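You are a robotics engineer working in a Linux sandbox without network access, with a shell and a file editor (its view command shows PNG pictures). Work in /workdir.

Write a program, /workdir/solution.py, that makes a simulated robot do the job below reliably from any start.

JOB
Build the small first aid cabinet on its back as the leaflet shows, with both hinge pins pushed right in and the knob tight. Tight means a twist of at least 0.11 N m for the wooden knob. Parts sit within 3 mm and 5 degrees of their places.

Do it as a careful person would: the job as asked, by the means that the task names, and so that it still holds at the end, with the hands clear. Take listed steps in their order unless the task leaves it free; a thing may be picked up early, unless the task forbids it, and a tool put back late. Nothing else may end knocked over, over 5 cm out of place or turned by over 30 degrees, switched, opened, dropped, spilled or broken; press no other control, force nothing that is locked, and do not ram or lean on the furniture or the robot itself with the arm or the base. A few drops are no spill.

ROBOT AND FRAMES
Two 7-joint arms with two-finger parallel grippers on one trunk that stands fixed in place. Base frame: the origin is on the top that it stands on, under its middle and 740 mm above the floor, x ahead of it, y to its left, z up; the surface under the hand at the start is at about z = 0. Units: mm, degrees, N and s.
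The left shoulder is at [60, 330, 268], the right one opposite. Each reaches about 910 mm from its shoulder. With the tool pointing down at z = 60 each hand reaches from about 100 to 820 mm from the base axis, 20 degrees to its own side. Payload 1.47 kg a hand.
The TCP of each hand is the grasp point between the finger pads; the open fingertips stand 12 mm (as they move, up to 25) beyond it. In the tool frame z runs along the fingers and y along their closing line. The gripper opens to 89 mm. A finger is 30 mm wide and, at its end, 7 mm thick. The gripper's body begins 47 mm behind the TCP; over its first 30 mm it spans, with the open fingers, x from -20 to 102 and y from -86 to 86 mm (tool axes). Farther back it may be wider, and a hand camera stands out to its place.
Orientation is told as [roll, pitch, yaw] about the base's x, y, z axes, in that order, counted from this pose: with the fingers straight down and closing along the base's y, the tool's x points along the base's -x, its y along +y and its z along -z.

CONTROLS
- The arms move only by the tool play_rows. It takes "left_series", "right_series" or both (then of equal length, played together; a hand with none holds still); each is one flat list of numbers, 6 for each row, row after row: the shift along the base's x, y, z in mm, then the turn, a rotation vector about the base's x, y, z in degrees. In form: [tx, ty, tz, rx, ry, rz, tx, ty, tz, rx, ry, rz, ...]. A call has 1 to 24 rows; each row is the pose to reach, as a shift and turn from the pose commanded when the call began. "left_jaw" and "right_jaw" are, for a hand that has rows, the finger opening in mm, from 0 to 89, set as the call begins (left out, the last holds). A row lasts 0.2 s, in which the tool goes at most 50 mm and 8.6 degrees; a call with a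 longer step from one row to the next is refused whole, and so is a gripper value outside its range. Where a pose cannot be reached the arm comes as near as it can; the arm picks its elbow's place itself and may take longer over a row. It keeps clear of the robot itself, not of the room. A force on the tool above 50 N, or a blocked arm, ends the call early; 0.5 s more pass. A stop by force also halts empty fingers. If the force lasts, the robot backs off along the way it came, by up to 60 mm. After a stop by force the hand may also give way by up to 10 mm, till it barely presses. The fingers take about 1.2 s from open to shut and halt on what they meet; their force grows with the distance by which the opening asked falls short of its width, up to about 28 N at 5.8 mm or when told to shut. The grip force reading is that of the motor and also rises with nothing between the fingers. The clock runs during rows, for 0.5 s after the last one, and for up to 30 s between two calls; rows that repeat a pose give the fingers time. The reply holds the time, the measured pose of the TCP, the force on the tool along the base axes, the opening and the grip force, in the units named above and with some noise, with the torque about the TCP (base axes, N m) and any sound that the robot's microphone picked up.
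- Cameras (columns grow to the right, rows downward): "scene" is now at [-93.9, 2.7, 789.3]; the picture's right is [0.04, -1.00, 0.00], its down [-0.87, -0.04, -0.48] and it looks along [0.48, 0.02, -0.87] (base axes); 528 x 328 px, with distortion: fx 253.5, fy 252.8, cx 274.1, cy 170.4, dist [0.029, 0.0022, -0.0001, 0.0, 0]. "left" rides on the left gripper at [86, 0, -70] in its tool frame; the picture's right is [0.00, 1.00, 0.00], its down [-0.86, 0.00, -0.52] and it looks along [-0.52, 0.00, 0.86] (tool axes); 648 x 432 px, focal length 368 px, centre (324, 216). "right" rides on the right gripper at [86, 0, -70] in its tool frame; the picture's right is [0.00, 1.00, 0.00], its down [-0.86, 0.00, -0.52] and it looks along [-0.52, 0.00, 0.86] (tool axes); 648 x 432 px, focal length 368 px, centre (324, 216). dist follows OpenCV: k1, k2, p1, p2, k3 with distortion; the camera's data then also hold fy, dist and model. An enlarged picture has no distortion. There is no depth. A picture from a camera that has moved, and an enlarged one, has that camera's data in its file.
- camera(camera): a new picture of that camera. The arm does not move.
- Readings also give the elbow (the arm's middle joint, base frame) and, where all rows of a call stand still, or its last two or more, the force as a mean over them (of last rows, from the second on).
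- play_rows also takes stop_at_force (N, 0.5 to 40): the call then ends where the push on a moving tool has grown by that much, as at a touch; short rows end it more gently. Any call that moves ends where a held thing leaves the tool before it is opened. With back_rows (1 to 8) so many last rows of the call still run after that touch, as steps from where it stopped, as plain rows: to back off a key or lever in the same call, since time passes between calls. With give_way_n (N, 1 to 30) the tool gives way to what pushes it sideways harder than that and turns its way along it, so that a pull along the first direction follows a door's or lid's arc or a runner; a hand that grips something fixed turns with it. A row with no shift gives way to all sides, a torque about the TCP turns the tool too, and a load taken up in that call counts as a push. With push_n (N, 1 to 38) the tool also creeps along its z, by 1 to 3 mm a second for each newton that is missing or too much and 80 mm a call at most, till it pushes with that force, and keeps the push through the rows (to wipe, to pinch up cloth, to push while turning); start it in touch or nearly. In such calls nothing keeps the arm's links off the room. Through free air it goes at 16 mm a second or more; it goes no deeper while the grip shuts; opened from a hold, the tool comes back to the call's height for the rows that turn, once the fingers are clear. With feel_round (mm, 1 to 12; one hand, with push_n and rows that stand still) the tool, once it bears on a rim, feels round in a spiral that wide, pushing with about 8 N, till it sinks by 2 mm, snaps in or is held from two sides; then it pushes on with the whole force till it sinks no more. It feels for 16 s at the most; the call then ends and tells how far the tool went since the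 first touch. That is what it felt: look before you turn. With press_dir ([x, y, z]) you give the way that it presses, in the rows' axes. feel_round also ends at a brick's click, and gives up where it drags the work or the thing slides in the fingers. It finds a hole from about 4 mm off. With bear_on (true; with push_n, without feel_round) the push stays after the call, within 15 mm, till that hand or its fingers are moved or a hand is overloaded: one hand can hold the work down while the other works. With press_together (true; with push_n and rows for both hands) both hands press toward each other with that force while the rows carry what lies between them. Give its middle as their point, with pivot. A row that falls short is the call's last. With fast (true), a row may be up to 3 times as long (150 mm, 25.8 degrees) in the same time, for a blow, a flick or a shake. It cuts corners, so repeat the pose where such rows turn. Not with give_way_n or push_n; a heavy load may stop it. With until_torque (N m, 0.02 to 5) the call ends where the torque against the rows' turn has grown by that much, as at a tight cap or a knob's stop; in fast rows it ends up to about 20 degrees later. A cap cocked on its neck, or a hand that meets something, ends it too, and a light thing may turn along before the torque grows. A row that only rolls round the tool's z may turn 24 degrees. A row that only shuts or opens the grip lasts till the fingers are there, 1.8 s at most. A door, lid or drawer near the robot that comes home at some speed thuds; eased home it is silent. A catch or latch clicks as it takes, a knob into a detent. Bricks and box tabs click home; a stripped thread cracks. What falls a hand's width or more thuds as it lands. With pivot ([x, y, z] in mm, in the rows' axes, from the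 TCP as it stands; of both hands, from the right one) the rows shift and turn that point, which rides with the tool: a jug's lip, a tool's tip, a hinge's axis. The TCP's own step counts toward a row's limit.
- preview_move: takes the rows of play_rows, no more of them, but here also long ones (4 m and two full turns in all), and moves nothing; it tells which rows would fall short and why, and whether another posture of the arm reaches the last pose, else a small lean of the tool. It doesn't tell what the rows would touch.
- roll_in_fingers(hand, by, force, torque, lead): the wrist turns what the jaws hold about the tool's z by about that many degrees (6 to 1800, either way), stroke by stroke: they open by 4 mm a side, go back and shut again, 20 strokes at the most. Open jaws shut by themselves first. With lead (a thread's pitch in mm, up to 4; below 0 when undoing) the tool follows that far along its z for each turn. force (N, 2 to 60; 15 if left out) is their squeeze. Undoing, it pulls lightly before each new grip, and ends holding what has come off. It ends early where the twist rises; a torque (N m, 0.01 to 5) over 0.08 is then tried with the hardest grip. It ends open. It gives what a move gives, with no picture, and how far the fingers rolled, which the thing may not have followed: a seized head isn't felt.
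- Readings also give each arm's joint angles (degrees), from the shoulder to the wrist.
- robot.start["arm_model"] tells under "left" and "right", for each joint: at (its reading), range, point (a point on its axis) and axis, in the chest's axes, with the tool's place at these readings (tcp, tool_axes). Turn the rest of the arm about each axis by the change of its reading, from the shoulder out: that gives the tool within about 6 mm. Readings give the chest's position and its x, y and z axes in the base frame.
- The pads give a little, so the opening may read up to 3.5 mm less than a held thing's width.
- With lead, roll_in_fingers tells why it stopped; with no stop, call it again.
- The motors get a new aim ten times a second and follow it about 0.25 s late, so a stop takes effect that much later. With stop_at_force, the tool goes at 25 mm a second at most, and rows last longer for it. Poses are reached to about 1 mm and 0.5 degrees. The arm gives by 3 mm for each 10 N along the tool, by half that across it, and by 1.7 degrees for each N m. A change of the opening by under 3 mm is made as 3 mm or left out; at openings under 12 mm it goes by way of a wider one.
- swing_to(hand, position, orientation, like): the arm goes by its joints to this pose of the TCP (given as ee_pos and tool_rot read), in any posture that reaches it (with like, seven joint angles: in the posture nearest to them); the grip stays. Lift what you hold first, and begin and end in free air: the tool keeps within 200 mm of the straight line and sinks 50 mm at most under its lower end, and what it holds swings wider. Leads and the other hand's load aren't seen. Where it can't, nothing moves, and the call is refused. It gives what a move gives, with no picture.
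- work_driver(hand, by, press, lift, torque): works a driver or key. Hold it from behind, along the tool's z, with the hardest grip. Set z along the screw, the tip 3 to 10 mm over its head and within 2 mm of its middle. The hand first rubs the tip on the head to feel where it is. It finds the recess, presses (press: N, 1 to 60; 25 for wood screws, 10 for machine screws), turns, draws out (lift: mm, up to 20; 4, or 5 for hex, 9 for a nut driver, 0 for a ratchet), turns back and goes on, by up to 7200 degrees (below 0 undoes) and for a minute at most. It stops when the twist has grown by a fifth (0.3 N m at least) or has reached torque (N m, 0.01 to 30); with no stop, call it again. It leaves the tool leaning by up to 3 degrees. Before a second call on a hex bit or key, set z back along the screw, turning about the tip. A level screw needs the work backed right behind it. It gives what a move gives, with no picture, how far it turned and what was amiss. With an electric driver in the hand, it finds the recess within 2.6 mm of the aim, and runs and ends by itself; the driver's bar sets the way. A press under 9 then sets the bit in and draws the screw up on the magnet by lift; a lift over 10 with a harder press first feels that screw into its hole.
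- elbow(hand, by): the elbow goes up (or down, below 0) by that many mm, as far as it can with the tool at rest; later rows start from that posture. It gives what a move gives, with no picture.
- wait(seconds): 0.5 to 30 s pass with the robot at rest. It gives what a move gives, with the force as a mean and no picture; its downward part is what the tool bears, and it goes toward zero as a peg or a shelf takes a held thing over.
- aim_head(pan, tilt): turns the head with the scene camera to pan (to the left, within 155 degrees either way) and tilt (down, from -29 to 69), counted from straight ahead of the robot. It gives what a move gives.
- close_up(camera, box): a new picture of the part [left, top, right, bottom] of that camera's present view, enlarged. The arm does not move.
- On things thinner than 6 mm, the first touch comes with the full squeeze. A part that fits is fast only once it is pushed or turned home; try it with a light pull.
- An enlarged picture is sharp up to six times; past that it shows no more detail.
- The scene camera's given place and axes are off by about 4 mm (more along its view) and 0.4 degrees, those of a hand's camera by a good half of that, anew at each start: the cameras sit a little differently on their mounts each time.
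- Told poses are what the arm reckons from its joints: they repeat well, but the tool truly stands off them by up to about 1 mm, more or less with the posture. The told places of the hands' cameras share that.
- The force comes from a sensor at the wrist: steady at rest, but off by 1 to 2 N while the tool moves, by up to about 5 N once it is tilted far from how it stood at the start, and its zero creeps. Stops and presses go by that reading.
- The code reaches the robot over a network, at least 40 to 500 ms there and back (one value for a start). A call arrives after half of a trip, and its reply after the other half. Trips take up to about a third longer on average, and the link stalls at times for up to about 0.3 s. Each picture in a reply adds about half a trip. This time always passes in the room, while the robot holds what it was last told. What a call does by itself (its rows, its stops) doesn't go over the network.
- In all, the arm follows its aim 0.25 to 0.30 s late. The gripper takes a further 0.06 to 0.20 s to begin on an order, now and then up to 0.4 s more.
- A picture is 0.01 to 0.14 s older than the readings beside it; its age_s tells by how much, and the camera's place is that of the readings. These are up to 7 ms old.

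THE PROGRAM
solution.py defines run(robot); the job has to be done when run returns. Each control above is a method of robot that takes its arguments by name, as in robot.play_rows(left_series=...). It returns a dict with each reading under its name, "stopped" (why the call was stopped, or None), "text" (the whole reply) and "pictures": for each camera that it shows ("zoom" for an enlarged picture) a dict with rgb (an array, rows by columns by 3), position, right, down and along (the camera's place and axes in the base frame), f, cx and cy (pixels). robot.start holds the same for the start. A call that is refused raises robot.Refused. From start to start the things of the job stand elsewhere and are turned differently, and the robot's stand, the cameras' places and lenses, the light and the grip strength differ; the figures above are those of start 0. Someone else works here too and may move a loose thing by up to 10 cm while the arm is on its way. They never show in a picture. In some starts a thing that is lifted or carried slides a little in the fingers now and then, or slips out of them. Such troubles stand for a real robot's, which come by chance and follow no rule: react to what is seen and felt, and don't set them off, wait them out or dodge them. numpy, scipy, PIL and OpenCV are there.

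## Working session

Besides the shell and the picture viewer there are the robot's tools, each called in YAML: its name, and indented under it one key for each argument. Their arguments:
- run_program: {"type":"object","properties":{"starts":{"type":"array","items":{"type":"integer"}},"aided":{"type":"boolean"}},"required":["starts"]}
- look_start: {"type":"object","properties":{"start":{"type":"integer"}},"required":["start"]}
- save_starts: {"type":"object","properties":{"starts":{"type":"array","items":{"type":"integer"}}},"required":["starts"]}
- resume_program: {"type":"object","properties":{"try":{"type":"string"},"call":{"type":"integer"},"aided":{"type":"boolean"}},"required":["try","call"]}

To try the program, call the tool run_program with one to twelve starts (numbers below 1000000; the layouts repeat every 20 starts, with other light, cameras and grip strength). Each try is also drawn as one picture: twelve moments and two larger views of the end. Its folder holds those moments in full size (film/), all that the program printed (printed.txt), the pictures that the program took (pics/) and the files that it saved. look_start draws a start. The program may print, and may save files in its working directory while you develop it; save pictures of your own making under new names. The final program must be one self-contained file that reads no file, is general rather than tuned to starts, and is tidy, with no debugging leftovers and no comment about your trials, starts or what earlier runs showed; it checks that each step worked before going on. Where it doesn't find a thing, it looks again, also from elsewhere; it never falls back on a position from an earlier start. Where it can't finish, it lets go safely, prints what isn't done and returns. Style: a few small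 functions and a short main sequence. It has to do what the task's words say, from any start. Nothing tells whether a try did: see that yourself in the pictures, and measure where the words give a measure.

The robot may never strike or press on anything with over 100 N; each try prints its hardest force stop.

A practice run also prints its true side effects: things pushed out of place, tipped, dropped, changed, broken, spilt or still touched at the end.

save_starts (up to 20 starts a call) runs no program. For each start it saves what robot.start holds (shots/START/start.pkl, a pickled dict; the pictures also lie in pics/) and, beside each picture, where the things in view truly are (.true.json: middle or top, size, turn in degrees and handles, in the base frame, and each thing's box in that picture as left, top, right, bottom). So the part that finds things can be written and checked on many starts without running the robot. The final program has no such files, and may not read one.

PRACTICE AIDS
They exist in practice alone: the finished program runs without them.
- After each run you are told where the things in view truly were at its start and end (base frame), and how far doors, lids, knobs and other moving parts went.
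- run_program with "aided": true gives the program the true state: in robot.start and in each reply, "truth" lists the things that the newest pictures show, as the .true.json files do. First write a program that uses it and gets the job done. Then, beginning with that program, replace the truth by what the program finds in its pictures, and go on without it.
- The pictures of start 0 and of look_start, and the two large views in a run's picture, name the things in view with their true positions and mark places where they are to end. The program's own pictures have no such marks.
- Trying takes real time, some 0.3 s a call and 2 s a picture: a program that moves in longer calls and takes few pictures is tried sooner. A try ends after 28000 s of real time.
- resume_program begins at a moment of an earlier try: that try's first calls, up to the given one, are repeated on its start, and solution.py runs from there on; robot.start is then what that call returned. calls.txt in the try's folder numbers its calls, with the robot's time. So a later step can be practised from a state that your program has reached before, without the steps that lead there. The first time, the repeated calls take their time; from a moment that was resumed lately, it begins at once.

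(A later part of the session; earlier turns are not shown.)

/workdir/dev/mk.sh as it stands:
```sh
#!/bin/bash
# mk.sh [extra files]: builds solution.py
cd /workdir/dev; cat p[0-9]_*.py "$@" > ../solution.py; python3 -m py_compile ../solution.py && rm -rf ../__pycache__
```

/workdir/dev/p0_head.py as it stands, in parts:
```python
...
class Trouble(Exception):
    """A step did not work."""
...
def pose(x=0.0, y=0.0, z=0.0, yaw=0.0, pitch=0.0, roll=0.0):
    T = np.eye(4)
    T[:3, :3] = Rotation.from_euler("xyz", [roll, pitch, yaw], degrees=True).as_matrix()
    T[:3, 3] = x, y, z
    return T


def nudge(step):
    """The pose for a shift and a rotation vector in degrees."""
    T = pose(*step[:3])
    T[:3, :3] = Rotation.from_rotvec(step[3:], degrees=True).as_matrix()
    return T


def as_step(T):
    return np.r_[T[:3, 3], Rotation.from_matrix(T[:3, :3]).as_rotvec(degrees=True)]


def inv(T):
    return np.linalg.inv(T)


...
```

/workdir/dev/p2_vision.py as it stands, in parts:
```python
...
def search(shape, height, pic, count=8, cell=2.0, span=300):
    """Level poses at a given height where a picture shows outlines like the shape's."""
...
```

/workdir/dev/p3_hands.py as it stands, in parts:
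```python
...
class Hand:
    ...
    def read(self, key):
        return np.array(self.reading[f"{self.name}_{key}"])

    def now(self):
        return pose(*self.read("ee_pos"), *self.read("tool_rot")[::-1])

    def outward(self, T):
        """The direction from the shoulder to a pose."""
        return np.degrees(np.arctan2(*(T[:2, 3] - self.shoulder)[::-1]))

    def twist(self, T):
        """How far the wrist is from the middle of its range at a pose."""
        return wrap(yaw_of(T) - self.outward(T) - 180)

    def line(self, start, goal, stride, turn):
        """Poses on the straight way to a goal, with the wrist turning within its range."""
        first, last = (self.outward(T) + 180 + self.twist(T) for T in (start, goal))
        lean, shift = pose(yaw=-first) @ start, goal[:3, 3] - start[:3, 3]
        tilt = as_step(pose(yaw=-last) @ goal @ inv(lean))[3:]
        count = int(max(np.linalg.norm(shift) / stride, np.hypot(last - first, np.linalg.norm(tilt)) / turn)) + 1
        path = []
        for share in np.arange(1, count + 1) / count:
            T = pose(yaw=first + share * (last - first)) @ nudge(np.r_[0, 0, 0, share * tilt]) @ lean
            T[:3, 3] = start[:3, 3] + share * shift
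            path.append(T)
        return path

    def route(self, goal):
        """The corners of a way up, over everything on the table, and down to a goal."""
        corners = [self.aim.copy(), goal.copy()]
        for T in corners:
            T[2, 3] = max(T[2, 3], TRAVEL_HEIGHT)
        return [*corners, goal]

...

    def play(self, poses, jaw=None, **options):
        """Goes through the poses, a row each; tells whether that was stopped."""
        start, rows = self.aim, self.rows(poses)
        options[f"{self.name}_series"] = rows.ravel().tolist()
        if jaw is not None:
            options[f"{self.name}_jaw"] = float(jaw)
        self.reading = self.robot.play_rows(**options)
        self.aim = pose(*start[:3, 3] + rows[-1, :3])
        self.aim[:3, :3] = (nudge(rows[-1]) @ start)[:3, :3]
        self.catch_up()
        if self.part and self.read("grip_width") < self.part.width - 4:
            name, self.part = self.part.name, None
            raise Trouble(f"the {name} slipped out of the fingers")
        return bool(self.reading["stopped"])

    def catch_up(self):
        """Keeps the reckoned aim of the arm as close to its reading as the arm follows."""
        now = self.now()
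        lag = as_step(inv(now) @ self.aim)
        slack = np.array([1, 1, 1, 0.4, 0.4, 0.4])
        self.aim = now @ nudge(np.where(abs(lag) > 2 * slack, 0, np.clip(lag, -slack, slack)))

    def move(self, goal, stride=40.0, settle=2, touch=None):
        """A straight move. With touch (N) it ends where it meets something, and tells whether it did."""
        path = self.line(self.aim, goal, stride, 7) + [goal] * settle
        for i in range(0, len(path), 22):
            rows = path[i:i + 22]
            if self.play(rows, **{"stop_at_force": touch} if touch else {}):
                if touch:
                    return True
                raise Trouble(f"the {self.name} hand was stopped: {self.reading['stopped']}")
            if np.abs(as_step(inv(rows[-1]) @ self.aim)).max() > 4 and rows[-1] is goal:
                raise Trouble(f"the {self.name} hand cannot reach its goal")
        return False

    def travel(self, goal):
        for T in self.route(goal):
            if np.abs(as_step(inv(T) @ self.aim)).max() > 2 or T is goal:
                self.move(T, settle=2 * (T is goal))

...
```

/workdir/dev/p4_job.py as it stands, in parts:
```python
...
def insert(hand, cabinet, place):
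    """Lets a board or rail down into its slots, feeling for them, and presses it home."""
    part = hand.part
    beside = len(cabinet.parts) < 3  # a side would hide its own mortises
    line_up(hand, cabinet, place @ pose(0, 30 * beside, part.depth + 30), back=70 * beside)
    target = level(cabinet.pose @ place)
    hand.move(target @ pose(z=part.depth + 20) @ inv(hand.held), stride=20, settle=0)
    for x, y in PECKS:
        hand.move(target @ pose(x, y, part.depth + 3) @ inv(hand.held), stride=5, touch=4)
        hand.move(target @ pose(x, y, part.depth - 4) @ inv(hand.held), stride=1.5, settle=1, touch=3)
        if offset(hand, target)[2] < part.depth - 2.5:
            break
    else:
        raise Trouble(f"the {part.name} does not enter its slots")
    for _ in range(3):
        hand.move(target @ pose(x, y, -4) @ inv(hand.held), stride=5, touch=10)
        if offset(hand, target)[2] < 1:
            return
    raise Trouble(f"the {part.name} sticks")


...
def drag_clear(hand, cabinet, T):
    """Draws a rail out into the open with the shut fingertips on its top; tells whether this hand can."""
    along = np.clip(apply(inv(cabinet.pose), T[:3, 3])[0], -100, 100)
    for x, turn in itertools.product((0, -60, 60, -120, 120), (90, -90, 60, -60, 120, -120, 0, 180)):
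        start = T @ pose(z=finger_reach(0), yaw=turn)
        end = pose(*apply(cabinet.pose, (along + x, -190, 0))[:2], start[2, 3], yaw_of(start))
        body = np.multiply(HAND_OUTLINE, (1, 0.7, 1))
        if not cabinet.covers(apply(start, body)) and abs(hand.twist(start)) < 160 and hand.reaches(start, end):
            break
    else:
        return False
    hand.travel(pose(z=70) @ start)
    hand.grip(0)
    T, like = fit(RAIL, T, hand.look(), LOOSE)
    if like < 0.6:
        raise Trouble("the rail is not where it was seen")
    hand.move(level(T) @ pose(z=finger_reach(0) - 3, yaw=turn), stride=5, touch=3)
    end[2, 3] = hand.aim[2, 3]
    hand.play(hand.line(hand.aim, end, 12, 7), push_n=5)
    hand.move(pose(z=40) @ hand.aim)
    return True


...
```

View /workdir/pics/a.png

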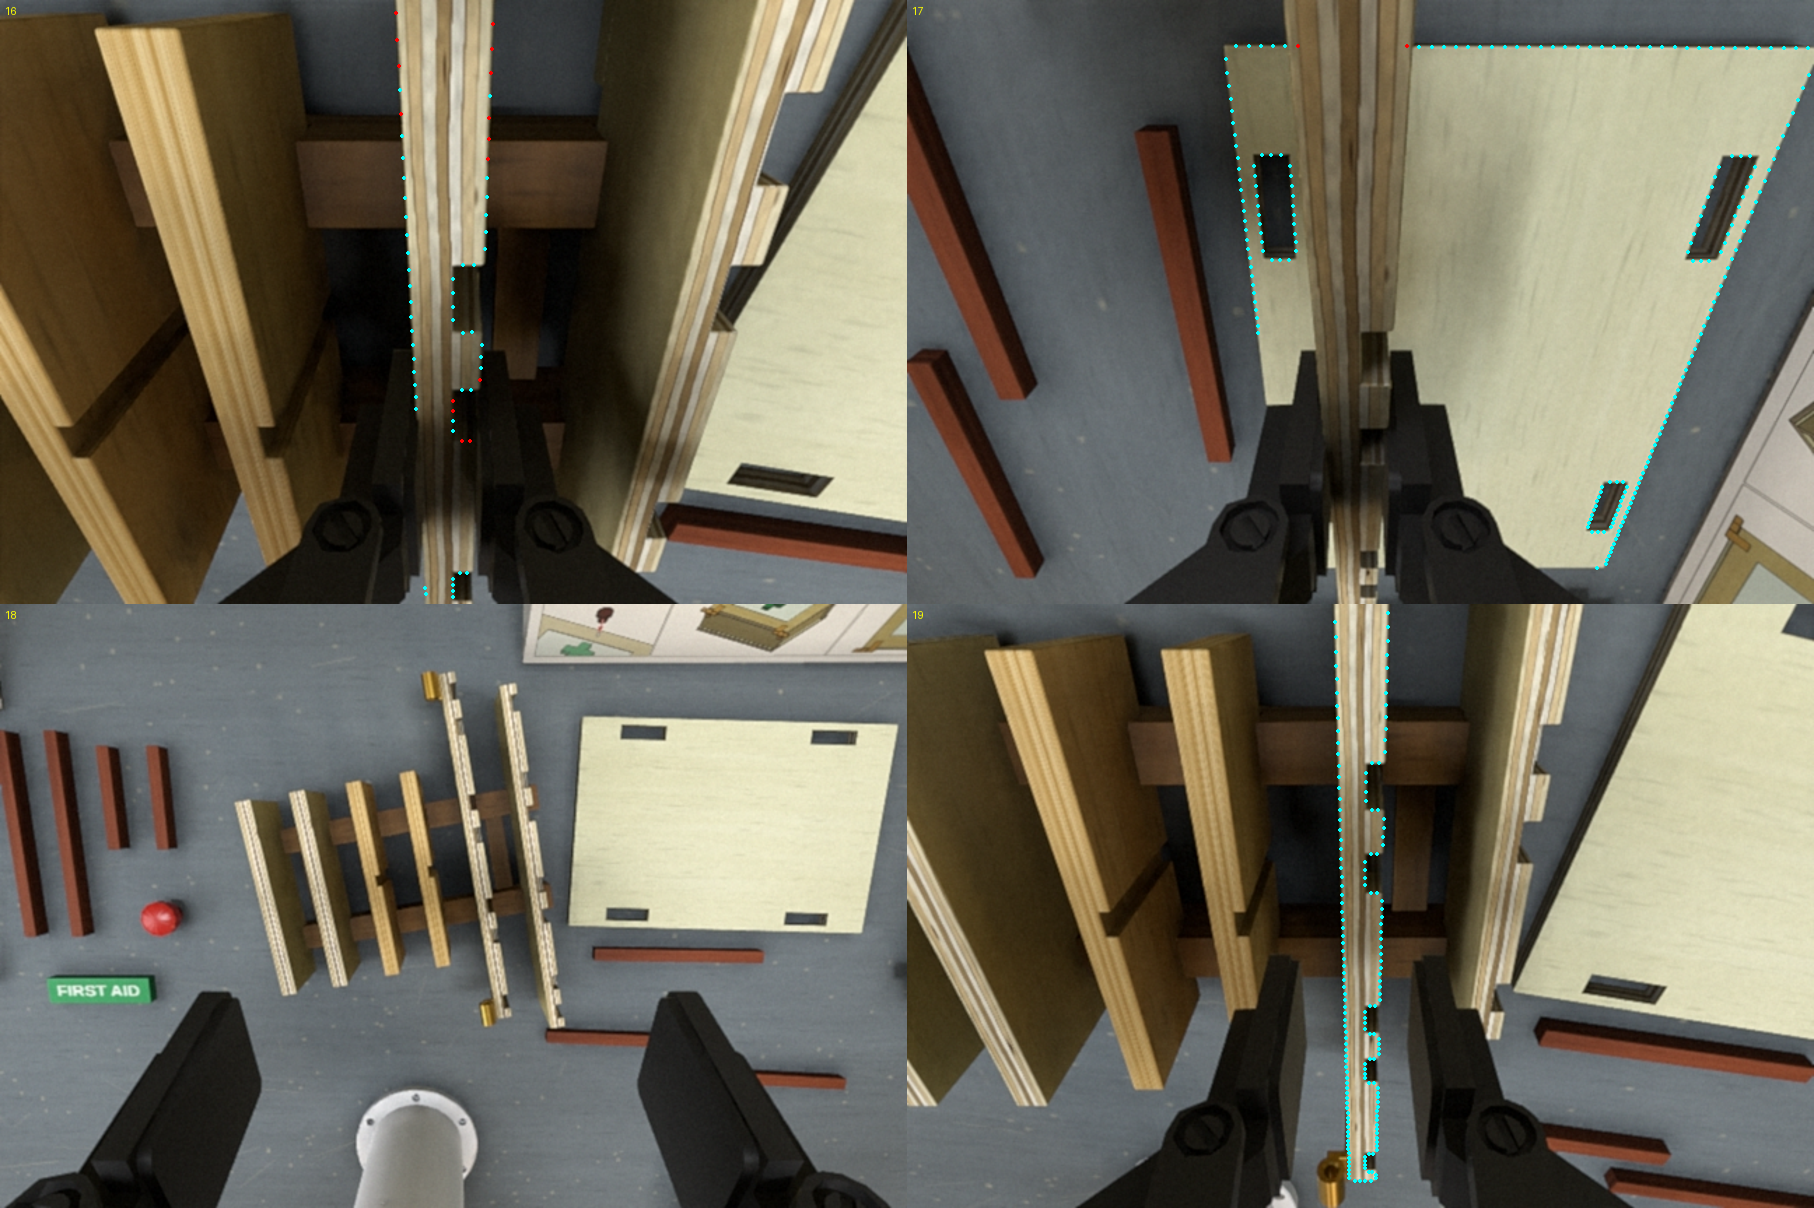

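```bash
cd /workdir; grep -h -o "stopped in row.*" runs/0{08,09,10,11,12,13}_start0/log.txt | sed 's/row [0-9]*/row N/' | sort | uniq -c | sort -rn | head; cd dev; ./lg 19 0 127 180 "FIT|TROUBLE|cand|offset" | head -30
```

```text
 133.1 cand HINGE_SIDE 18 0.99 [369.17 272.54 -170.08]
 133.1 cand HINGE_SIDE 18 0.70 [360.63 226.7 -170.22]
 133.1 cand HINGE_SIDE 18 0.68 [386.26 231.1 -170.21]
 133.1 cand HINGE_SIDE 18 0.67 [303.6 216.86 -170.23]
 133.1 cand HINGE_SIDE 18 0.57 [286.58 258.09 -170.07]
 133.1 cand HINGE_SIDE 18 0.77 [451.83 287.05 -170.02]
 140.0 FIT take HINGE_SIDE pic 19 moved [0.47 0.36 -0.47 -0. 0.02 -0.03] like 0.98 -> [368.76 272.11 78.42 -0. 0.02 -170.1]
 145.2 FIT take HINGE_SIDE pic 20 moved [0. -0.25 -0.1 0. -0.02 0.07] like 0.87 -> [368.62 272.92 78.32 0. 0.01 -170.23]
 152.3 FIT refit joined pic 21 moved [0.02 -0.31 0.15 0.02 -0. -0.04] like 0.96 -> [387.16 38.23 11.09 0.04 0. -91.53]
 156.4 offset [-0.11 -0.14 26.09]
 158.8 offset [-0.02 0.16 23.99]
 161.1 offset [0.07 0.56 22.69]
 163.4 offset [0.57 0.07 22.29]
 165.6 offset [0.18 -0.23 22.09]
 167.9 offset [0.38 0.28 21.09]
 170.2 offset [0.58 0.48 20.38]
 172.6 offset [0.68 0.58 20.18]
 174.8 offset [1.58 0.81 19.88]
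 177.2 offset [1.97 1.22 19.48]
 177.2 TROUBLE the hinge side does not enter its slotsgrep: runs/008_start0/log.txt: No such file or directory
grep: runs/009_start0/log.txt: No such file or directory
grep: runs/010_start0/log.txt: No such file or directory
grep: runs/011_start0/log.txt: No such file or directory
grep: runs/012_start0/log.txt: No such file or directory
grep: runs/013_start0/log.txt: No such file or directory
```

```bash
cd /workdir; grep -rh -o "stopped in row.*" runs/*/log.txt runs/*/printed.txt | sed 's/row [0-9]*/row N/' | cut -c1-400 | sort | uniq -c | sort -rn | head -8; head -c 1500 runs/014_start0/log.txt
```

```text
     45 stopped in row N (left hand): the force on the tool changed by as much as was asked; the commanded pose now lies on the row's line, as far along as th
     10 stopped in row N (left hand): the force on the tool changed by as much as was asked; the commanded pose now lies on the row's line, as far along as the tool got
      8 stopped in row N (left hand): the force on the tool changed by as much as was asked; the commanded pose now lies on the row's line, as far along as t
      4 stopped in row N (right hand): the force on the tool changed by as much as was asked; the commanded pose now lies on the row's line, as far along as the tool got
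      3 stopped in row N (right hand): the force on the tool change []
      2 stopped in row N (right hand): the force on the tool changed []
      2 stopped in row N (left hand): it sank and bears again, or is held from two sides; the commanded pose is now the measured one
      1 stopped in row N (left hand): the force on the tool changed  []
--- left rows=1 jaw=89 {} goal=[329.8 420.1 299.3  -0.2   0.1  90.2] got=[329.8 420.1 299.2  -0.2   0.1  90.2]
t: 563.2
left_contact_force: [0.2, -0.7, -0.5]
left_mean force: [0.3, -0.61, -0.51]
left_ft_torque: [0.12, 0.02, -0.01]
left_grip_width: 88.8
left_finger_force: 0.0
left_joint angles: [67.9, -75.9, -43.3, 133.6, -45.2, 109.9, -53.8]
left joints allow a turn about the tool's z of: [160.0, -360.0]
--- left rows=1 jaw=None {} goal=[329.8 420.1 300.   -0.2   0.1  90.2] got=[329.8 420.1 300.2  -0.2   0.1  90.2]
t: 564.0
left_contact_force: [0.3, -0.5, -0.3]
left_ft_torque: [0.09, 0.04, -0.01]
left_grip_width: 88.8
left_finger_force: 0.1
left_joint angles: [68.0, -75.8, -43.2, 133.4, -45.1, 110.0, -53.9]
left joints allow a turn about the tool's z of: [160.0, -360.0]
--- left rows=22 jaw=None {} goal=[ 298.63  263.81  300.     -0.03   -7.6  -117.66] got=[ 298.7  264.1  300.     0.    -7.8 -117.6]
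t: 569.1
left_contact_force: [0.1, -0.3, -0.7]
left_ft_torque: [0.06, 0.02, -0.01]
left_grip_width: 88.8
left_finger_force: 0.1
left_joint angles: [34.0, -47.5, -17.4, 141.8, -5.0, 85.2, 85.0]
left joints allow a turn about the tool's z of: [350.0, -180.0]
--- left rows=4 jaw=None {} goal=[292.96 235.39 300.     0.    -9.   -90.  ] got=[293.  235.7 300.1   0.   -9.1 -90.1]
t: 570.5
left_contact_force: [0.1, -0.3, -0.6]
left_ft_torque: [0.04, 0.02, 0.0]
left_grip_width: 88.8
left_finger_force: 0.1
left_joint angles: [27.1, -49.4, -8.9, 145.0, 1.8, 80.8, 110.7]
left joints allow a t
```

```bash
cd /workdir/dev; python3 - <<'E'
s=open('p3_hands.py').read()
a=s.index('    def line('); b=s.index('    def route(')
s=s[:a]+'''    def between(self, start, goal, share):
        """A pose on the straight way to a goal, with the wrist turning within its range."""
        first, last = (self.outward(T) + 180 + self.twist(T) for T in (start, goal))
        lean = pose(yaw=-first) @ start
        tilt = as_step(pose(yaw=-last) @ goal @ inv(lean))[3:]
        T = pose(yaw=first + share * (last - first)) @ nudge(np.r_[0, 0, 0, share * tilt]) @ lean
        T[:3, 3] = start[:3, 3] + share * (goal - start)[:3, 3]
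        return T

    def line(self, start, goal, stride, turn):
        half = as_step(inv(start) @ self.between(start, goal, 0.5))
        count = int(2 * max(np.linalg.norm(half[:3]) / stride, np.linalg.norm(half[3:]) / turn)) + 1
        return [self.between(start, goal, (i + 1) / count) for i in range(count)]

'''+s[b:]
a=s.index('    def play('); b=s.index('    def travel(')
s=s[:a]+'''    def play(self, poses, jaw=None, **options):
        """Goes through the poses, a row each; tells whether that was stopped."""
        start, rows = self.aim, self.rows(poses)
        options[f"{self.name}_series"] = rows.ravel().tolist()
        if jaw is not None:
            options[f"{self.name}_jaw"] = float(jaw)
        self.reading = self.robot.play_rows(**options)
        self.aim = pose(*start[:3, 3] + rows[-1, :3])
        self.aim[:3, :3] = (nudge(rows[-1]) @ start)[:3, :3]
        if self.reading["stopped"]:
            self.aim = self.now()
        if self.part and self.read("grip_width") < self.part.width - 4:
            name, self.part = self.part.name, None
            raise Trouble(f"the {name} slipped out of the fingers")
        return bool(self.reading["stopped"])

    def move(self, goal, stride=40.0, settle=2):
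        """A straight move through free air."""
        path = self.line(self.aim, goal, stride, 7) + [goal] * settle
        for i in range(0, len(path), 22):
            if self.play(path[i:i + 22]):
                raise Trouble(f"the {self.name} hand was stopped: {self.reading['stopped']}")
            lag, slack = as_step(inv(self.now()) @ self.aim), np.array([1, 1, 1, 0.4, 0.4, 0.4])
            self.aim = self.now() @ nudge(np.where(abs(lag) > 2 * slack, 0, np.clip(lag, -slack, slack)))
        if np.abs(lag).max() > 8:
            raise Trouble(f"the {self.name} hand cannot reach its goal")

    def feel(self, goal, force, stride=5.0):
        """A slow straight move that ends where it meets that force; tells whether it did."""
        start, way = self.aim, (goal - self.aim)[:3, 3]
        stride = max(stride, np.linalg.norm(way) / 21)
        stopped = self.play(self.line(start, goal, stride, 7) + [goal], stop_at_force=force)
        if stopped:
            self.aim = self.between(start, goal, np.clip((self.now() - start)[:3, 3] @ way / (way @ way + 1e-6), 0, 1))
        return stopped

'''+s[b:]
open('p3_hands.py','w').write(s)
import re
s=open('p4_job.py').read()
def rep(m):
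    args=m.group(1); 
    st=re.search(r', stride=([\d.]+)',args); t=re.search(r', touch=([\d.]+)',args)
    if not t: return m.group(0)
    base=re.sub(r', (stride|touch|settle)=[\d.]+','',args)
    return f"hand.feel({base}, {t.group(1)}"+(f", stride={st.group(1)}" if st and st.group(1) not in('5','4') else '')+")\n"
s=re.sub(r'hand\.move\((.*)\)\n',rep,s)
s=s.replace("place @ pose(0, 30 * beside, part.depth + 30), back=70 * beside)","place @ (pose(0, 30, 110) if beside else pose(z=part.depth + 30)), back=70 * beside)")
s=s.replace("    hand.move(target @ pose(z=part.depth + 20) @ inv(hand.held), stride=20, settle=0)\n","    if beside:\n        hand.travel(target @ pose(z=part.depth + 25) @ inv(hand.held))\n")
s=s.replace("pose(x, y, -4) @ inv(hand.held), 10)","pose(x, y, -5) @ inv(hand.held), 8)")
s=s.replace("    hand.play(hand.line(hand.aim, end, 12, 7), push_n=5)\n","    hand.play(hand.line(hand.aim, end, 12, 7), push_n=5)\n    hand.aim = hand.now()\n")
open('p4_job.py','w').write(s)
E
grep -n "feel(" p4_job.py | cut -c1-150; ./mk.sh devtools.py
```

```text
119:        hand.feel(goal, 6)
143:        hand.feel(pose(z=70) @ hand.aim, 15)
145:        hand.feel(hand.taken_at, 5)
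190:        hand.feel(target @ pose(x, y, part.depth + 3) @ inv(hand.held), 4)
191:        hand.feel(target @ pose(x, y, part.depth - 4) @ inv(hand.held), 3, stride=1.5)
197:        hand.feel(target @ pose(x, y, -5) @ inv(hand.held), 8)
237:    hand.feel(level(T) @ pose(z=finger_reach(0) - 3, yaw=turn), 3)
276:        stopped = hand.feel(hinged(14, x, 7), 2.5, stride=1)
281:    hand.feel(hinged(14, x, 1), 3, stride=2)
283:    hand.feel(hinged(0, x, -3), 4, stride=1)
297:        hand.feel(level(cabinet.pose @ place) @ pose(out, y, z) @ inv(hand.held), 8)
299:            hand.feel(level(cabinet.pose @ place) @ pose(max(out - 15, -1.5), y, z) @ inv(hand.held), 5, stride=2)
306:    hand.feel(level(cabinet.pose @ place) @ pose(48) @ inv(hand.held), 8)
318:        hand.feel(target @ pose(x, y, 15) @ inv(hand.held), 4)
319:        hand.feel(target @ pose(x, y, 0) @ inv(hand.held), 3, stride=2)
```

run_program:
  starts: [0,9]
  aided: true

```text
start 0: the program ran to its end; ended at 858 s after 548 calls; force stops 0; side effects: none; picture: runs/020_start0/film.png
truly, at the start (base frame, mm): cabinet back panel middle [387.0, 39.0, 6.0], turned -91.0 degrees; hinge side middle [363.0, 278.0, 47.0], turned -169.0 degrees; plain side middle [372.0, 228.0, 41.0], turned -169.0 degrees; end board middle [331.0, 444.0, 46.0], turned -79.0 degrees; grooved shelf middle [348.0, 358.0, 42.0], turned -79.0 degrees; end board middle [339.0, 401.0, 46.0], turned -79.0 degrees; grooved shelf middle [356.0, 314.0, 42.0], turned -79.0 degrees; divider middle [341.0, -396.0, 30.0], turned 6.0 degrees; guard rail middle [178.0, 117.0, 6.0], turned -2.0 degrees; guard rail middle [135.0, -24.0, 6.0], turned -3.0 degrees; guard rail middle [265.0, 73.0, 6.0], turned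 -1.0 degrees; glazed cabinet door middle [360.0, -238.0, 30.0], turned 180.0 degrees; hinge pin middle [202.0, -409.0, 13.0], turned -84.0 degrees; hinge pin middle [247.0, -405.0, 13.0], turned -84.0 degrees; wooden knob middle [587.0, -291.0, 15.0], turned -122.0 degrees; board stand middle [352.0, 336.0, 15.0], turned -79.0 degrees
truly, at the end (base frame, mm): cabinet back panel middle [387.0, 39.0, 6.0], turned -91.0 degrees; hinge side middle [297.0, 42.0, 46.0], turned -91.0 degrees; plain side middle [471.0, 37.0, 40.0], turned 89.0 degrees; end board middle [385.0, -87.0, 45.0], turned -91.0 degrees; grooved shelf middle [389.0, 81.0, 41.0], turned -91.0 degrees; end board middle [391.0, 165.0, 45.0], turned -91.0 degrees; grooved shelf middle [387.0, -3.0, 41.0], turned 89.0 degrees; divider middle [388.0, 39.0, 37.0], turned 89.0 degrees; guard rail middle [387.0, 56.0, 72.0], turned -91.0 degrees; guard rail middle [390.0, 139.0, 72.0], turned -91.0 degrees; guard rail middle [265.0, 73.0, 6.0], turned -1.0 degrees; glazed cabinet door middle [360.0, -238.0, 30.0], turned 180.0 degrees; hinge pin middle [202.0, -409.0, 13.0], turned -84.0 degrees; hinge pin middle [247.0, -405.0, 13.0], turned -84.0 degrees; wooden knob middle [587.0, -291.0, 15.0], turned -122.0 degrees; pin block middle [287.0, -401.0, 8.0], turned -84.0 degrees
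197 TROUBLE the end board does not enter its slots
261 TROUBLE the end board does not enter its slots
388 TROUBLE the shelf sticks
437 TROUBLE the shelf sticks
503 TROUBLE the shelf sticks
618 TROUBLE the divider is not where it was seen
629 TROUBLE the divider is not where it was seen
708 TROUBLE the rail sticks
808 TROUBLE the rail lies where no hand can grip it
819 TROUBLE the rail lies where no hand can grip it
833 TROUBLE the rail lies where no hand can grip it
846 TROUBLE the rail lies where no hand can grip it
858 TROUBLE the rail lies where no hand can grip it
858 TROUBLE the rail lies where no hand can grip it
Stopped: the rail lies where no hand can grip it. Not done: rail, door, hinge pin, hinge pin, knob.
end 857.7 93 pics

start 9: the program ran to its end; ended at 505 s after 345 calls; force stops 0; side effects: none; picture: runs/020_start9/film.png
truly, at the start (base frame, mm): cabinet back panel middle [367.0, 45.0, 6.0], turned -88.0 degrees; hinge side middle [339.0, 307.0, 47.0], turned 168.0 degrees; plain side middle [328.0, 257.0, 41.0], turned 168.0 degrees; end board middle [373.0, 472.0, 46.0], turned -102.0 degrees; grooved shelf middle [355.0, 386.0, 42.0], turned -102.0 degrees; end board middle [364.0, 429.0, 46.0], turned -102.0 degrees; grooved shelf middle [346.0, 343.0, 42.0], turned -102.0 degrees; divider middle [367.0, -418.0, 30.0], turned -13.0 degrees; guard rail middle [141.0, 31.0, 6.0], turned 10.0 degrees; guard rail middle [193.0, -109.0, 6.0], turned 2.0 degrees; guard rail middle [239.0, 28.0, 6.0], turned 4.0 degrees; glazed cabinet door middle [360.0, -238.0, 30.0], turned 180.0 degrees; wooden knob middle [496.0, -375.0, 15.0], turned -109.0 degrees; board stand middle [351.0, 365.0, 15.0], turned -102.0 degrees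; leaflet middle [633.0, 37.0, 133.0], turned -90.0 degrees; short glazing bead middle [415.0, 560.0, 9.0], turned -90.0 degrees
truly, at the end (base frame, mm): cabinet back panel middle [367.0, 46.0, 6.0], turned -88.0 degrees; hinge side middle [277.0, 43.0, 46.0], turned -88.0 degrees; plain side middle [450.0, 49.0, 40.0], turned 92.0 degrees; end board middle [372.0, -80.0, 45.0], turned -88.0 degrees; grooved shelf middle [369.0, 4.0, 41.0], turned 92.0 degrees; end board middle [364.0, 172.0, 45.0], turned -88.0 degrees; grooved shelf middle [366.0, 88.0, 41.0], turned -88.0 degrees; divider middle [367.0, 46.0, 37.0], turned 92.0 degrees; guard rail middle [364.0, 146.0, 72.0], turned -88.0 degrees; guard rail middle [366.0, 63.0, 72.0], turned -88.0 degrees; guard rail middle [239.0, 28.0, 6.0], turned 4.0 degrees; glazed cabinet door middle [360.0, -238.0, 30.0], turned 180.0 degrees; hinge pin middle [231.0, -387.0, 13.0], turned -103.0 degrees; hinge pin middle [274.0, -397.0, 13.0], turned -103.0 degrees; wooden knob middle [496.0, -375.0, 15.0], turned -109.0 degrees; pin block middle [313.0, -406.0, 8.0], turned -103.0 degrees
462 TROUBLE the rail lies where no hand can grip it
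473 TROUBLE the rail lies where no hand can grip it
482 TROUBLE the rail lies where no hand can grip it
494 TROUBLE the rail lies where no hand can grip it
505 TROUBLE the rail lies where no hand can grip it
505 TROUBLE the rail lies where no hand can grip it
Stopped: the rail lies where no hand can grip it. Not done: rail, door, hinge pin, hinge pin, knob.
end 505.0 64 pics
```

```bash
cd /workdir/dev; W=170 ./lg 20 0 60 720 "FIT|TROUBLE|offset|SLID|>> take" | awk '/offset/{printf "%s ", $0; next} {print}' | sed 's/-> .*//' | cut -c1-420 | head -120
```

```text
 66.5 >> take left hinge side
 75.2 FIT take HINGE_SIDE pic 15 moved [0.3 0.2 -0.52 -0. 0.02 -0.15] like 0.98 
 80.2 FIT take HINGE_SIDE pic 16 moved [0.08 -0.19 -0.09 -0. -0.01 0.02] like 0.95 
 87.2 SLID hinge side 17 60.98434
 87.2 FIT refit joined pic 17 moved [0.46 -0.11 0.05 0.01 0. 0.08] like 0.99 
 93.6 offset [-0.35 -0.23 6.62]  95.0 offset [0.04 -0.12 0.62]  97.9 FIT refit joined pic 18 moved [0.34 -0.11 0.18 0.07 -0.01 -0.11] like 0.88 
 97.9 FIT check HINGE_SIDE pic 18 moved [0.31 -0.05 -0.55 0. -0.2 -0.03] like 0.78 
 108.9 >> take left plain side
 117.3 FIT take PLAIN_SIDE pic 20 moved [0.85 0.33 -0.57 -0. 0.03 -0.15] like 0.98 
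 122.4 FIT take PLAIN_SIDE pic 21 moved [-0.22 -0.2 -0.12 -0. -0.01 0.02] like 0.97 
 130.1 SLID plain side 22 86.65011
 130.1 FIT refit joined pic 22 moved [-1.08 -0.02 -0.22 0.03 0.01 0.09] like 0.98 
 136.4 offset [0.02 -0.36 6.99]  137.8 offset [-0.08 -0.36 0.29]  140.9 FIT refit joined pic 23 moved [-0.06 0.14 0.23 -0.03 -0. -0.1] like 0.84 
 140.9 FIT check PLAIN_SIDE pic 23 moved [0.27 -0.01 -0.47 0. -0.08 -0.07] like 0.91 
 147.8 >> take left end board
 155.6 FIT take END_BOARD pic 25 moved [-0.43 0.65 -0.22 -0. 0. -0.23] like 0.79 
 160.7 FIT take END_BOARD pic 26 moved [-0.07 -0.01 -0.07 -0. 0.02 0.12] like 0.89 
 168.2 SLID end board 27 135.38684
 168.2 FIT refit joined pic 27 moved [0.16 -0.2 0.03 0.05 0. 0.04] like 0.93 
 172.0 offset [0.39 -0.19 65.17]  174.8 offset [0.71 -0.6 64.7]  177.5 offset [1.83 -0.3 65.79]  180.3 offset [1.15 -0.42 65.22]  183.1 offset [2.34 0.29 64.95]  185.9 offset [2.99 -1.32 64.51]  188.6 offset [4.37 -0.19 64.49]  191.4 offset [2.51 -1.93 64.29]  194.2 offset [4.7 -1.58 64.61]  197.2 offset [2.38 -0.06 63.82]  197.2 TROUBLE the end board does not enter its slots
 217.5 >> take left end board
 223.9 FIT take END_BOARD pic 29 moved [-0.04 0.67 -0.21 -0. 0. -0.13] like 0.75 
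 228.8 FIT take END_BOARD pic 30 moved [0.11 -0.01 -0.07 -0. 0.02 0.08] like 0.89 
 236.2 SLID end board 31 34.918045
 236.2 FIT refit joined pic 31 moved [0.46 -0.15 0. -0.01 -0.01 -0.02] like 0.93 
 239.7 offset [0.91 -0.55 68.45]  242.0 offset [0.81 -0.73 68.45]  244.3 offset [1.92 -0.82 68.65]  246.7 offset [0.6 -0.76 68.83]  249.0 offset [1.08 0.06 68.91]  251.3 offset [0.41 -0.94 68.81]  253.7 offset [2.09 -0.16 68.79]  256.0 offset [-0.07 -1.42 68.47]  258.1 offset [1.42 -1.3 68.57]  260.6 offset [-0.31 0.33 68.25]  260.6 TROUBLE the end board does not enter its slots
 282.6 >> take left end board
 290.4 FIT take END_BOARD pic 33 moved [-0.26 1.15 -0.21 -0. 0. -0.18] like 0.76 
 295.4 FIT take END_BOARD pic 34 moved [0.13 0.04 -0.07 -0. 0.02 -0.09] like 0.89 
 302.8 SLID end board 35 132.07251
 302.8 FIT refit joined pic 35 moved [-0.5 0.13 0.05 -0.02 0.01 -0.] like 0.91 
 306.8 offset [0.16 -0.53 61.86]  310.5 offset [0.86 -0.79 0.7]  313.6 FIT refit joined pic 36 moved [0.6 -0.03 -0.02 -0.05 0.02 0.02] like 0.89 
 313.6 FIT check END_BOARD pic 36 moved [1.12 -0.02 -0.44 -0. 0.25 -0.05] like 0.59 
 321.4 >> take left end board
 329.2 FIT take END_BOARD pic 38 moved [-0.08 0.62 -0.22 -0. 0. -0.15] like 0.89 
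 334.2 FIT take END_BOARD pic 39 moved [0.21 -0.07 -0.06 -0. 0.01 0.06] like 0.89 
 340.1 SLID end board 40 150.00589
 340.1 FIT refit joined pic 40 moved [-0.45 0.14 0.21 -0. -0. -0.02] like 0.90 
 344.2 offset [0.67 -0.13 61.4]  347.8 offset [0.88 -0.62 0.3]  350.9 FIT refit joined pic 41 moved [0.41 0.06 -0.22 -0.04 0.03 0.03] like 0.78 
 350.9 FIT check END_BOARD pic 41 moved [0.24 -0.09 -1.06 -0. 0.06 0.04] like 0.86 
 358.6 >> take left shelf
 366.4 FIT take SHELF pic 43 moved [-0.14 -0.43 -0.41 -0. 0.01 -0.2] like 0.90 
 371.4 FIT take SHELF pic 44 moved [0.14 0.04 -0.08 -0. -0.01 0.13] like 0.94 
 377.9 SLID shelf 45 93.40512
 377.9 FIT refit joined pic 45 moved [-0.23 -0.05 -0.64 -0.03 -0.02 -0.03] like 0.86 
 382.0 offset [-0.77 0.47 62.24]  385.6 offset [-0.97 0.64 1.14]  386.7 offset [-0.87 0.74 1.14]  387.9 offset [-0.87 0.74 1.14]  387.9 TROUBLE the shelf sticks
 408.3 >> take left shelf
 414.3 FIT take SHELF pic 47 moved [0.34 0.38 -0.42 -0. 0.01 -0.23] like 0.96 
 419.2 FIT take SHELF pic 48 moved [0.01 -0.13 -0.08 -0. -0.01 0.11] like 0.94 
 426.3 SLID shelf 49 86.32512
 426.3 FIT refit joined pic 49 moved [0.2 -0.05 0.13 -0.03 -0.01 -0.03] like 0.86 
 431.2 offset [-0.45 0.36 62.27]  434.8 offset [-0.96 0.65 1.07]  435.9 offset [-0.96 0.65 1.17]  437.1 offset [-0.96 0.65 1.07]  437.1 TROUBLE the shelf sticks
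 459.7 >> take left shelf
 467.3 FIT take SHELF pic 51 moved [0.23 -0.49 -0.45 -0. 0.01 -0.21] like 0.96 
 472.4 FIT take SHELF pic 52 moved [-0.03 0. -0.08 -0. -0.01 0.09] like 0.94 
 480.3 SLID shelf 53 68.67687
 480.3 FIT refit joined pic 53 moved [0.1 -0.07 0.09 -0.03 -0.03 -0.03] like 0.86 
 484.1 offset [-1.47 0.49 66.18]  486.7 offset [-1.17 0.58 65.48]  489.3 offset [-0.48 0.82 66.26]  491.8 offset [-1.47 0.57 65.58]  494.5 offset [-1. 1.51 66.76]  497.4 offset [-0.76 0.12 61.86]  501.0 offset [-0.86 0.11 1.16]  502.1 offset [-0.86 0.21 1.14]  503.2 offset [-0.87 0.31 1.14]  503.2 TROUBLE the shelf sticks
 524.7 >> take left shelf
 532.3 FIT take SHELF pic 55 moved [0.63 0.16 -0.47 -0. 0.01 -0.17] like 0.94 
 537.4 FIT take SHELF pic 56 moved [0.44 0.02 -0.08 -0. -0.01 0.12] like 0.94 
 545.3 SLID shelf 57 89.13071
 545.3 FIT refit joined pic 57 moved [-0.25 0.25 -0.08 -0.03 -0. 0.04] like 0.86 
 549.4 offset [-0.41 0.65 62.]  553.0 offset [-0.31 0.65 0.9]  556.4 FIT refit joined pic 58 moved [0.33 0.02 0.23 0.03 -0.07 0.01] like 0.90 
 556.4 FIT check SHELF pic 58 moved [0.32 -0.03 -0.91 0. -0.04 0.09] like 0.89 
 564.2 >> take left shelf
 572.0 FIT take SHELF pic 60 moved [0.5 0.02 -0.45 -0. 0.01 -0.22] like 0.96 
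 577.0 FIT take SHELF pic 61 moved [0.06 -0.05 -0.08 -0. -0.01 0.] like 0.94 
 588.0 SLID shelf 62 37.35006
 588.0 FIT refit joined pic 62 moved [0. 0.32 0.01 0.13 0.04 -0.03] like 0.88 
 592.0 offset [0.15 -0.09 64.61]  594.9 offset [0.24 0.03 62.61]  598.5 offset [0.65 -0.06 0.41]  601.4 FIT refit joined pic 63 moved [0.18 0.03 0.2 0.1 0.1 -0.02] like 0.84 
 601.4 FIT check SHELF pic 63 moved [1.21 -0.01 -0.71 0. -0.04 0.31] like 0.83 
 610.8 >> take right divider
 617.9 FIT take DIVIDER pic 65 moved [0.28 -0.27 -0.04 0. 0. -0.] like 0.57 
 617.9 TROUBLE the divider is not where it was seen
 623.8 >> take right divider
 629.3 FIT take DIVIDER pic 67 moved [0.3 -0.4 -0.05 0. 0. 0.02] like 0.56 
 629.3 TROUBLE the divider is not where it was seen
 637.0 >> take right divider
 643.9 FIT take DIVIDER pic 69 moved [-0.43 0.24 -0.04 -0. -0. 0.11] like 0.64 
 648.9 FIT take DIVIDER pic 70 moved [-0.37 0.18 -0.02 -0. 0. -0.05] like 0.55 
 656.0 SLID divider 71 37.931812
 656.0 FIT refit joined pic 71 moved [-0.54 0.08 0.71 -0.07 -0.02 0.] like 0.93 
 660.1 offset [-0.39 -0.15 54.05]  663.3 offset [0.01 -0.14 0.35]  666.0 FIT refit joined pic 72 moved [0.07 -0.06 0.1 -0.09 -0.05 0.01] like 0.92 
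 666.0 FIT check DIVIDER pic 72 moved [-0. 0.15 -0.45 -0. -0. 0.01] like 0.00 
 672.5 >> take right rail
 678.1 FIT take RAIL pic 74 moved [1.15 -0.49 -0.09 0. 0. -0.12] like 0.94 
 683.1 FIT take RAIL pic 75 moved [1.04 -0.04 -0.04 0. 0.01 -0.2] like 0.89 
 690.9 SLID rail 76 129.284
 690.9 FIT refit joined pic 76 moved [0.44 -0.28 -0.5 -0.06 -0.06 -0.02] like 0.84 
 695.0 offset [0.77 0.68 9.63]  697.8 offset [-0.31 -0.16 10.45]  700.8 offset [0.71 -0.02 9.71]  703.9 offset [-0.37 0.03 9.37]  705.2 offset [0.72 0.46 6.87]  706.4 offset [1.12 0.64 6.77]  707.6 offset [1.04 0.86 6.75]  707.6 TROUBLE the rail sticks
```

```bash
cd /workdir/dev; ./lg 20 9 440 465 | tail -32 | cut -c1-150
```

```text
 440.0 r n=6 touch=3 goal [380.06 64.04 99.69 0. 0.32 -178.09] err [-0.2 -0.95 4.81 -0.2 0.38 -0.01] F [0.3 -0.1 0.3] M [0. 0.15 0.01] w 12.0 q7 41.5 
 440.0 offset [-1.27 -2.01 12.73]
 440.9 r n=2 touch=4 goal [378.06 63.97 106.69 0. 0.32 -178.09] err [-0.07 -1.02 0.01 -0.2 0.38 -0.01] F [0.4 0.3 -0.7] M [-0.05 0.05 -0.01] w 12.0 q7
 442.4 r n=6 touch=3 goal [378.06 63.97 99.69 0. 0.32 -178.09] err [-0.19 -0.82 4.81 -0.2 0.38 -0.01] F [0.3 0.7 0.2] M [-0.08 0. 0.] w 12.0 q7 41.7 S
 442.4 offset [0.73 -1.87 12.73]
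 443.4 r n=2 touch=4 goal [380.12 62.04 106.69 0. 0.32 -178.09] err [-0.29 -0.45 -0.09 -0.2 0.38 -0.01] F [0.4 0.8 -0.8] M [-0.12 0.05 0.] w 12.0 q7 4
 445.2 r n=6 touch=3 goal [380.12 62.04 99.69 0. 0.32 -178.09] err [0.1 -0.66 -0.09 -0.2 0.48 -0.01] F [0.2 0.3 -1.] M [-0.05 -0.01 0.] w 12.0 q7 41.2
 445.2 offset [-1.02 0.28 7.81]
 446.6 r n=4 touch=8 goal [380.12 62.04 86.69 0. 0.32 -178.09] err [-1.25 -1.22 5.51 -0.1 0.48 -0.01] F [0.1 0.4 0.] M [-0.09 0.01 -0.01] w 12.0 q7 40
 446.6 offset [-2.34 -0.25 0.41]
 446.6 >> check right rail
 448.1 r n=1 jaw=20 goal [380.11 62.02 92.19 0. 0.32 -178.09] err [-1.24 -1.24 -0.1 -0.2 0.48 -0.01] F [0.1 0.6 -0.4] M [-0.1 0.01 0.01] w 20.0 q7 40.
 449.9 r n=6 goal [380.11 62.02 152.19 0. 0.32 -178.09] err [-1.34 -1.53 -0.4 -0.2 0.48 -0.01] F [0.4 0.6 -0.6] M [-0.08 0.06 0.] w 20.0 q7 43.9 
 449.9 PIC 58 right [381.4 63.6 151.8 -0.2 0.8 -178.1]
 449.9 FIT refit joined pic 58 moved [-0.02 -0.05 -0.41 -0. -0.04 0.] like 0.90 -> [367.36 46.59 10.73 0.06 -0.08 -88.08]
 449.9 FIT check RAIL pic 58 moved [0.51 -0.54 -1.02 0. -0.07 -0.04] like 0.94 -> [366.22 63.19 75.69 0.08 -0.01 -178.12]
 449.9 >> find right rail
 451.9 r n=1 jaw=89 goal [380.43 62.57 152.2 0. 0.4 -178.09] err [-0.98 -0.1 0.09 -0.1 0.4 -0.01] F [0.3 0.6 -0.3] M [-0.09 0.05 0.] w 88.8 q7 43.9 
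 452.8 r n=1 goal [380.43 62.57 190. 0. 0.4 -178.09] err [-0.29 -0.62 -0.7 -0.1 0.4 -0.01] F [0. 0.5 -0.5] M [-0.07 0. 0.] w 88.8 q7 45.5 
 456.0 r n=13 goal [191.03 -1.32 328.03 -0. 21. -90.] err [0.11 0.57 -0.63 0. 0.4 -0.] F [0.5 0.3 -0.1] M [-0.05 0.07 0.02] w 88.8 q7 -11.0 
 457.2 r n=3 goal [191.03 -1.32 328.03 0. 21. -90.] err [-0.28 0.97 -0.46 -0.06 0.4 -0.09] F [0.1 0.3 -0.5] M [-0.02 0.01 -0.01] w 88.8 q7 -10.9 
 457.2 PIC 59 right [192. -0.9 327.7 -0.1 21.4 -90.1]
 457.2 cand RAIL 59 0.94 [239.37 29.28 -86.03]
 457.2 cand RAIL 59 0.94 [239.37 29.28 93.97]
 457.2 >> drag_clear right
 461.0 r n=12 goal [330. -440. 300. 0. 0. -90.] err [-0.8 0.4 -0. -0.3 0.7 -0.2] F [0.1 0.6 -0.4] M [-0.09 0.02 -0.01] w 88.8 q7 -55.0 
 462.2 r n=3 goal [330. -440. 300. 0. 0. -90.] err [-1.2 0.5 0.2 -0.2 0.4 -0.2] F [0.1 0.4 -0.6] M [-0.07 0.02 -0.01] w 88.8 q7 -54.9 
 462.2 >> drag_clear left
 462.2 TROUBLE the rail lies where no hand can grip it
 462.2 >> find right rail
 463.0 r n=1 jaw=89 goal [330.03 -439.8 300. -0.03 0. -89.96] err [-1. 0.57 0.2 -0.07 0.4 -0.24] F [0.1 0.5 -0.4] M [-0.08 0.02 -0.01] w 88.8 q7 -54.9
```

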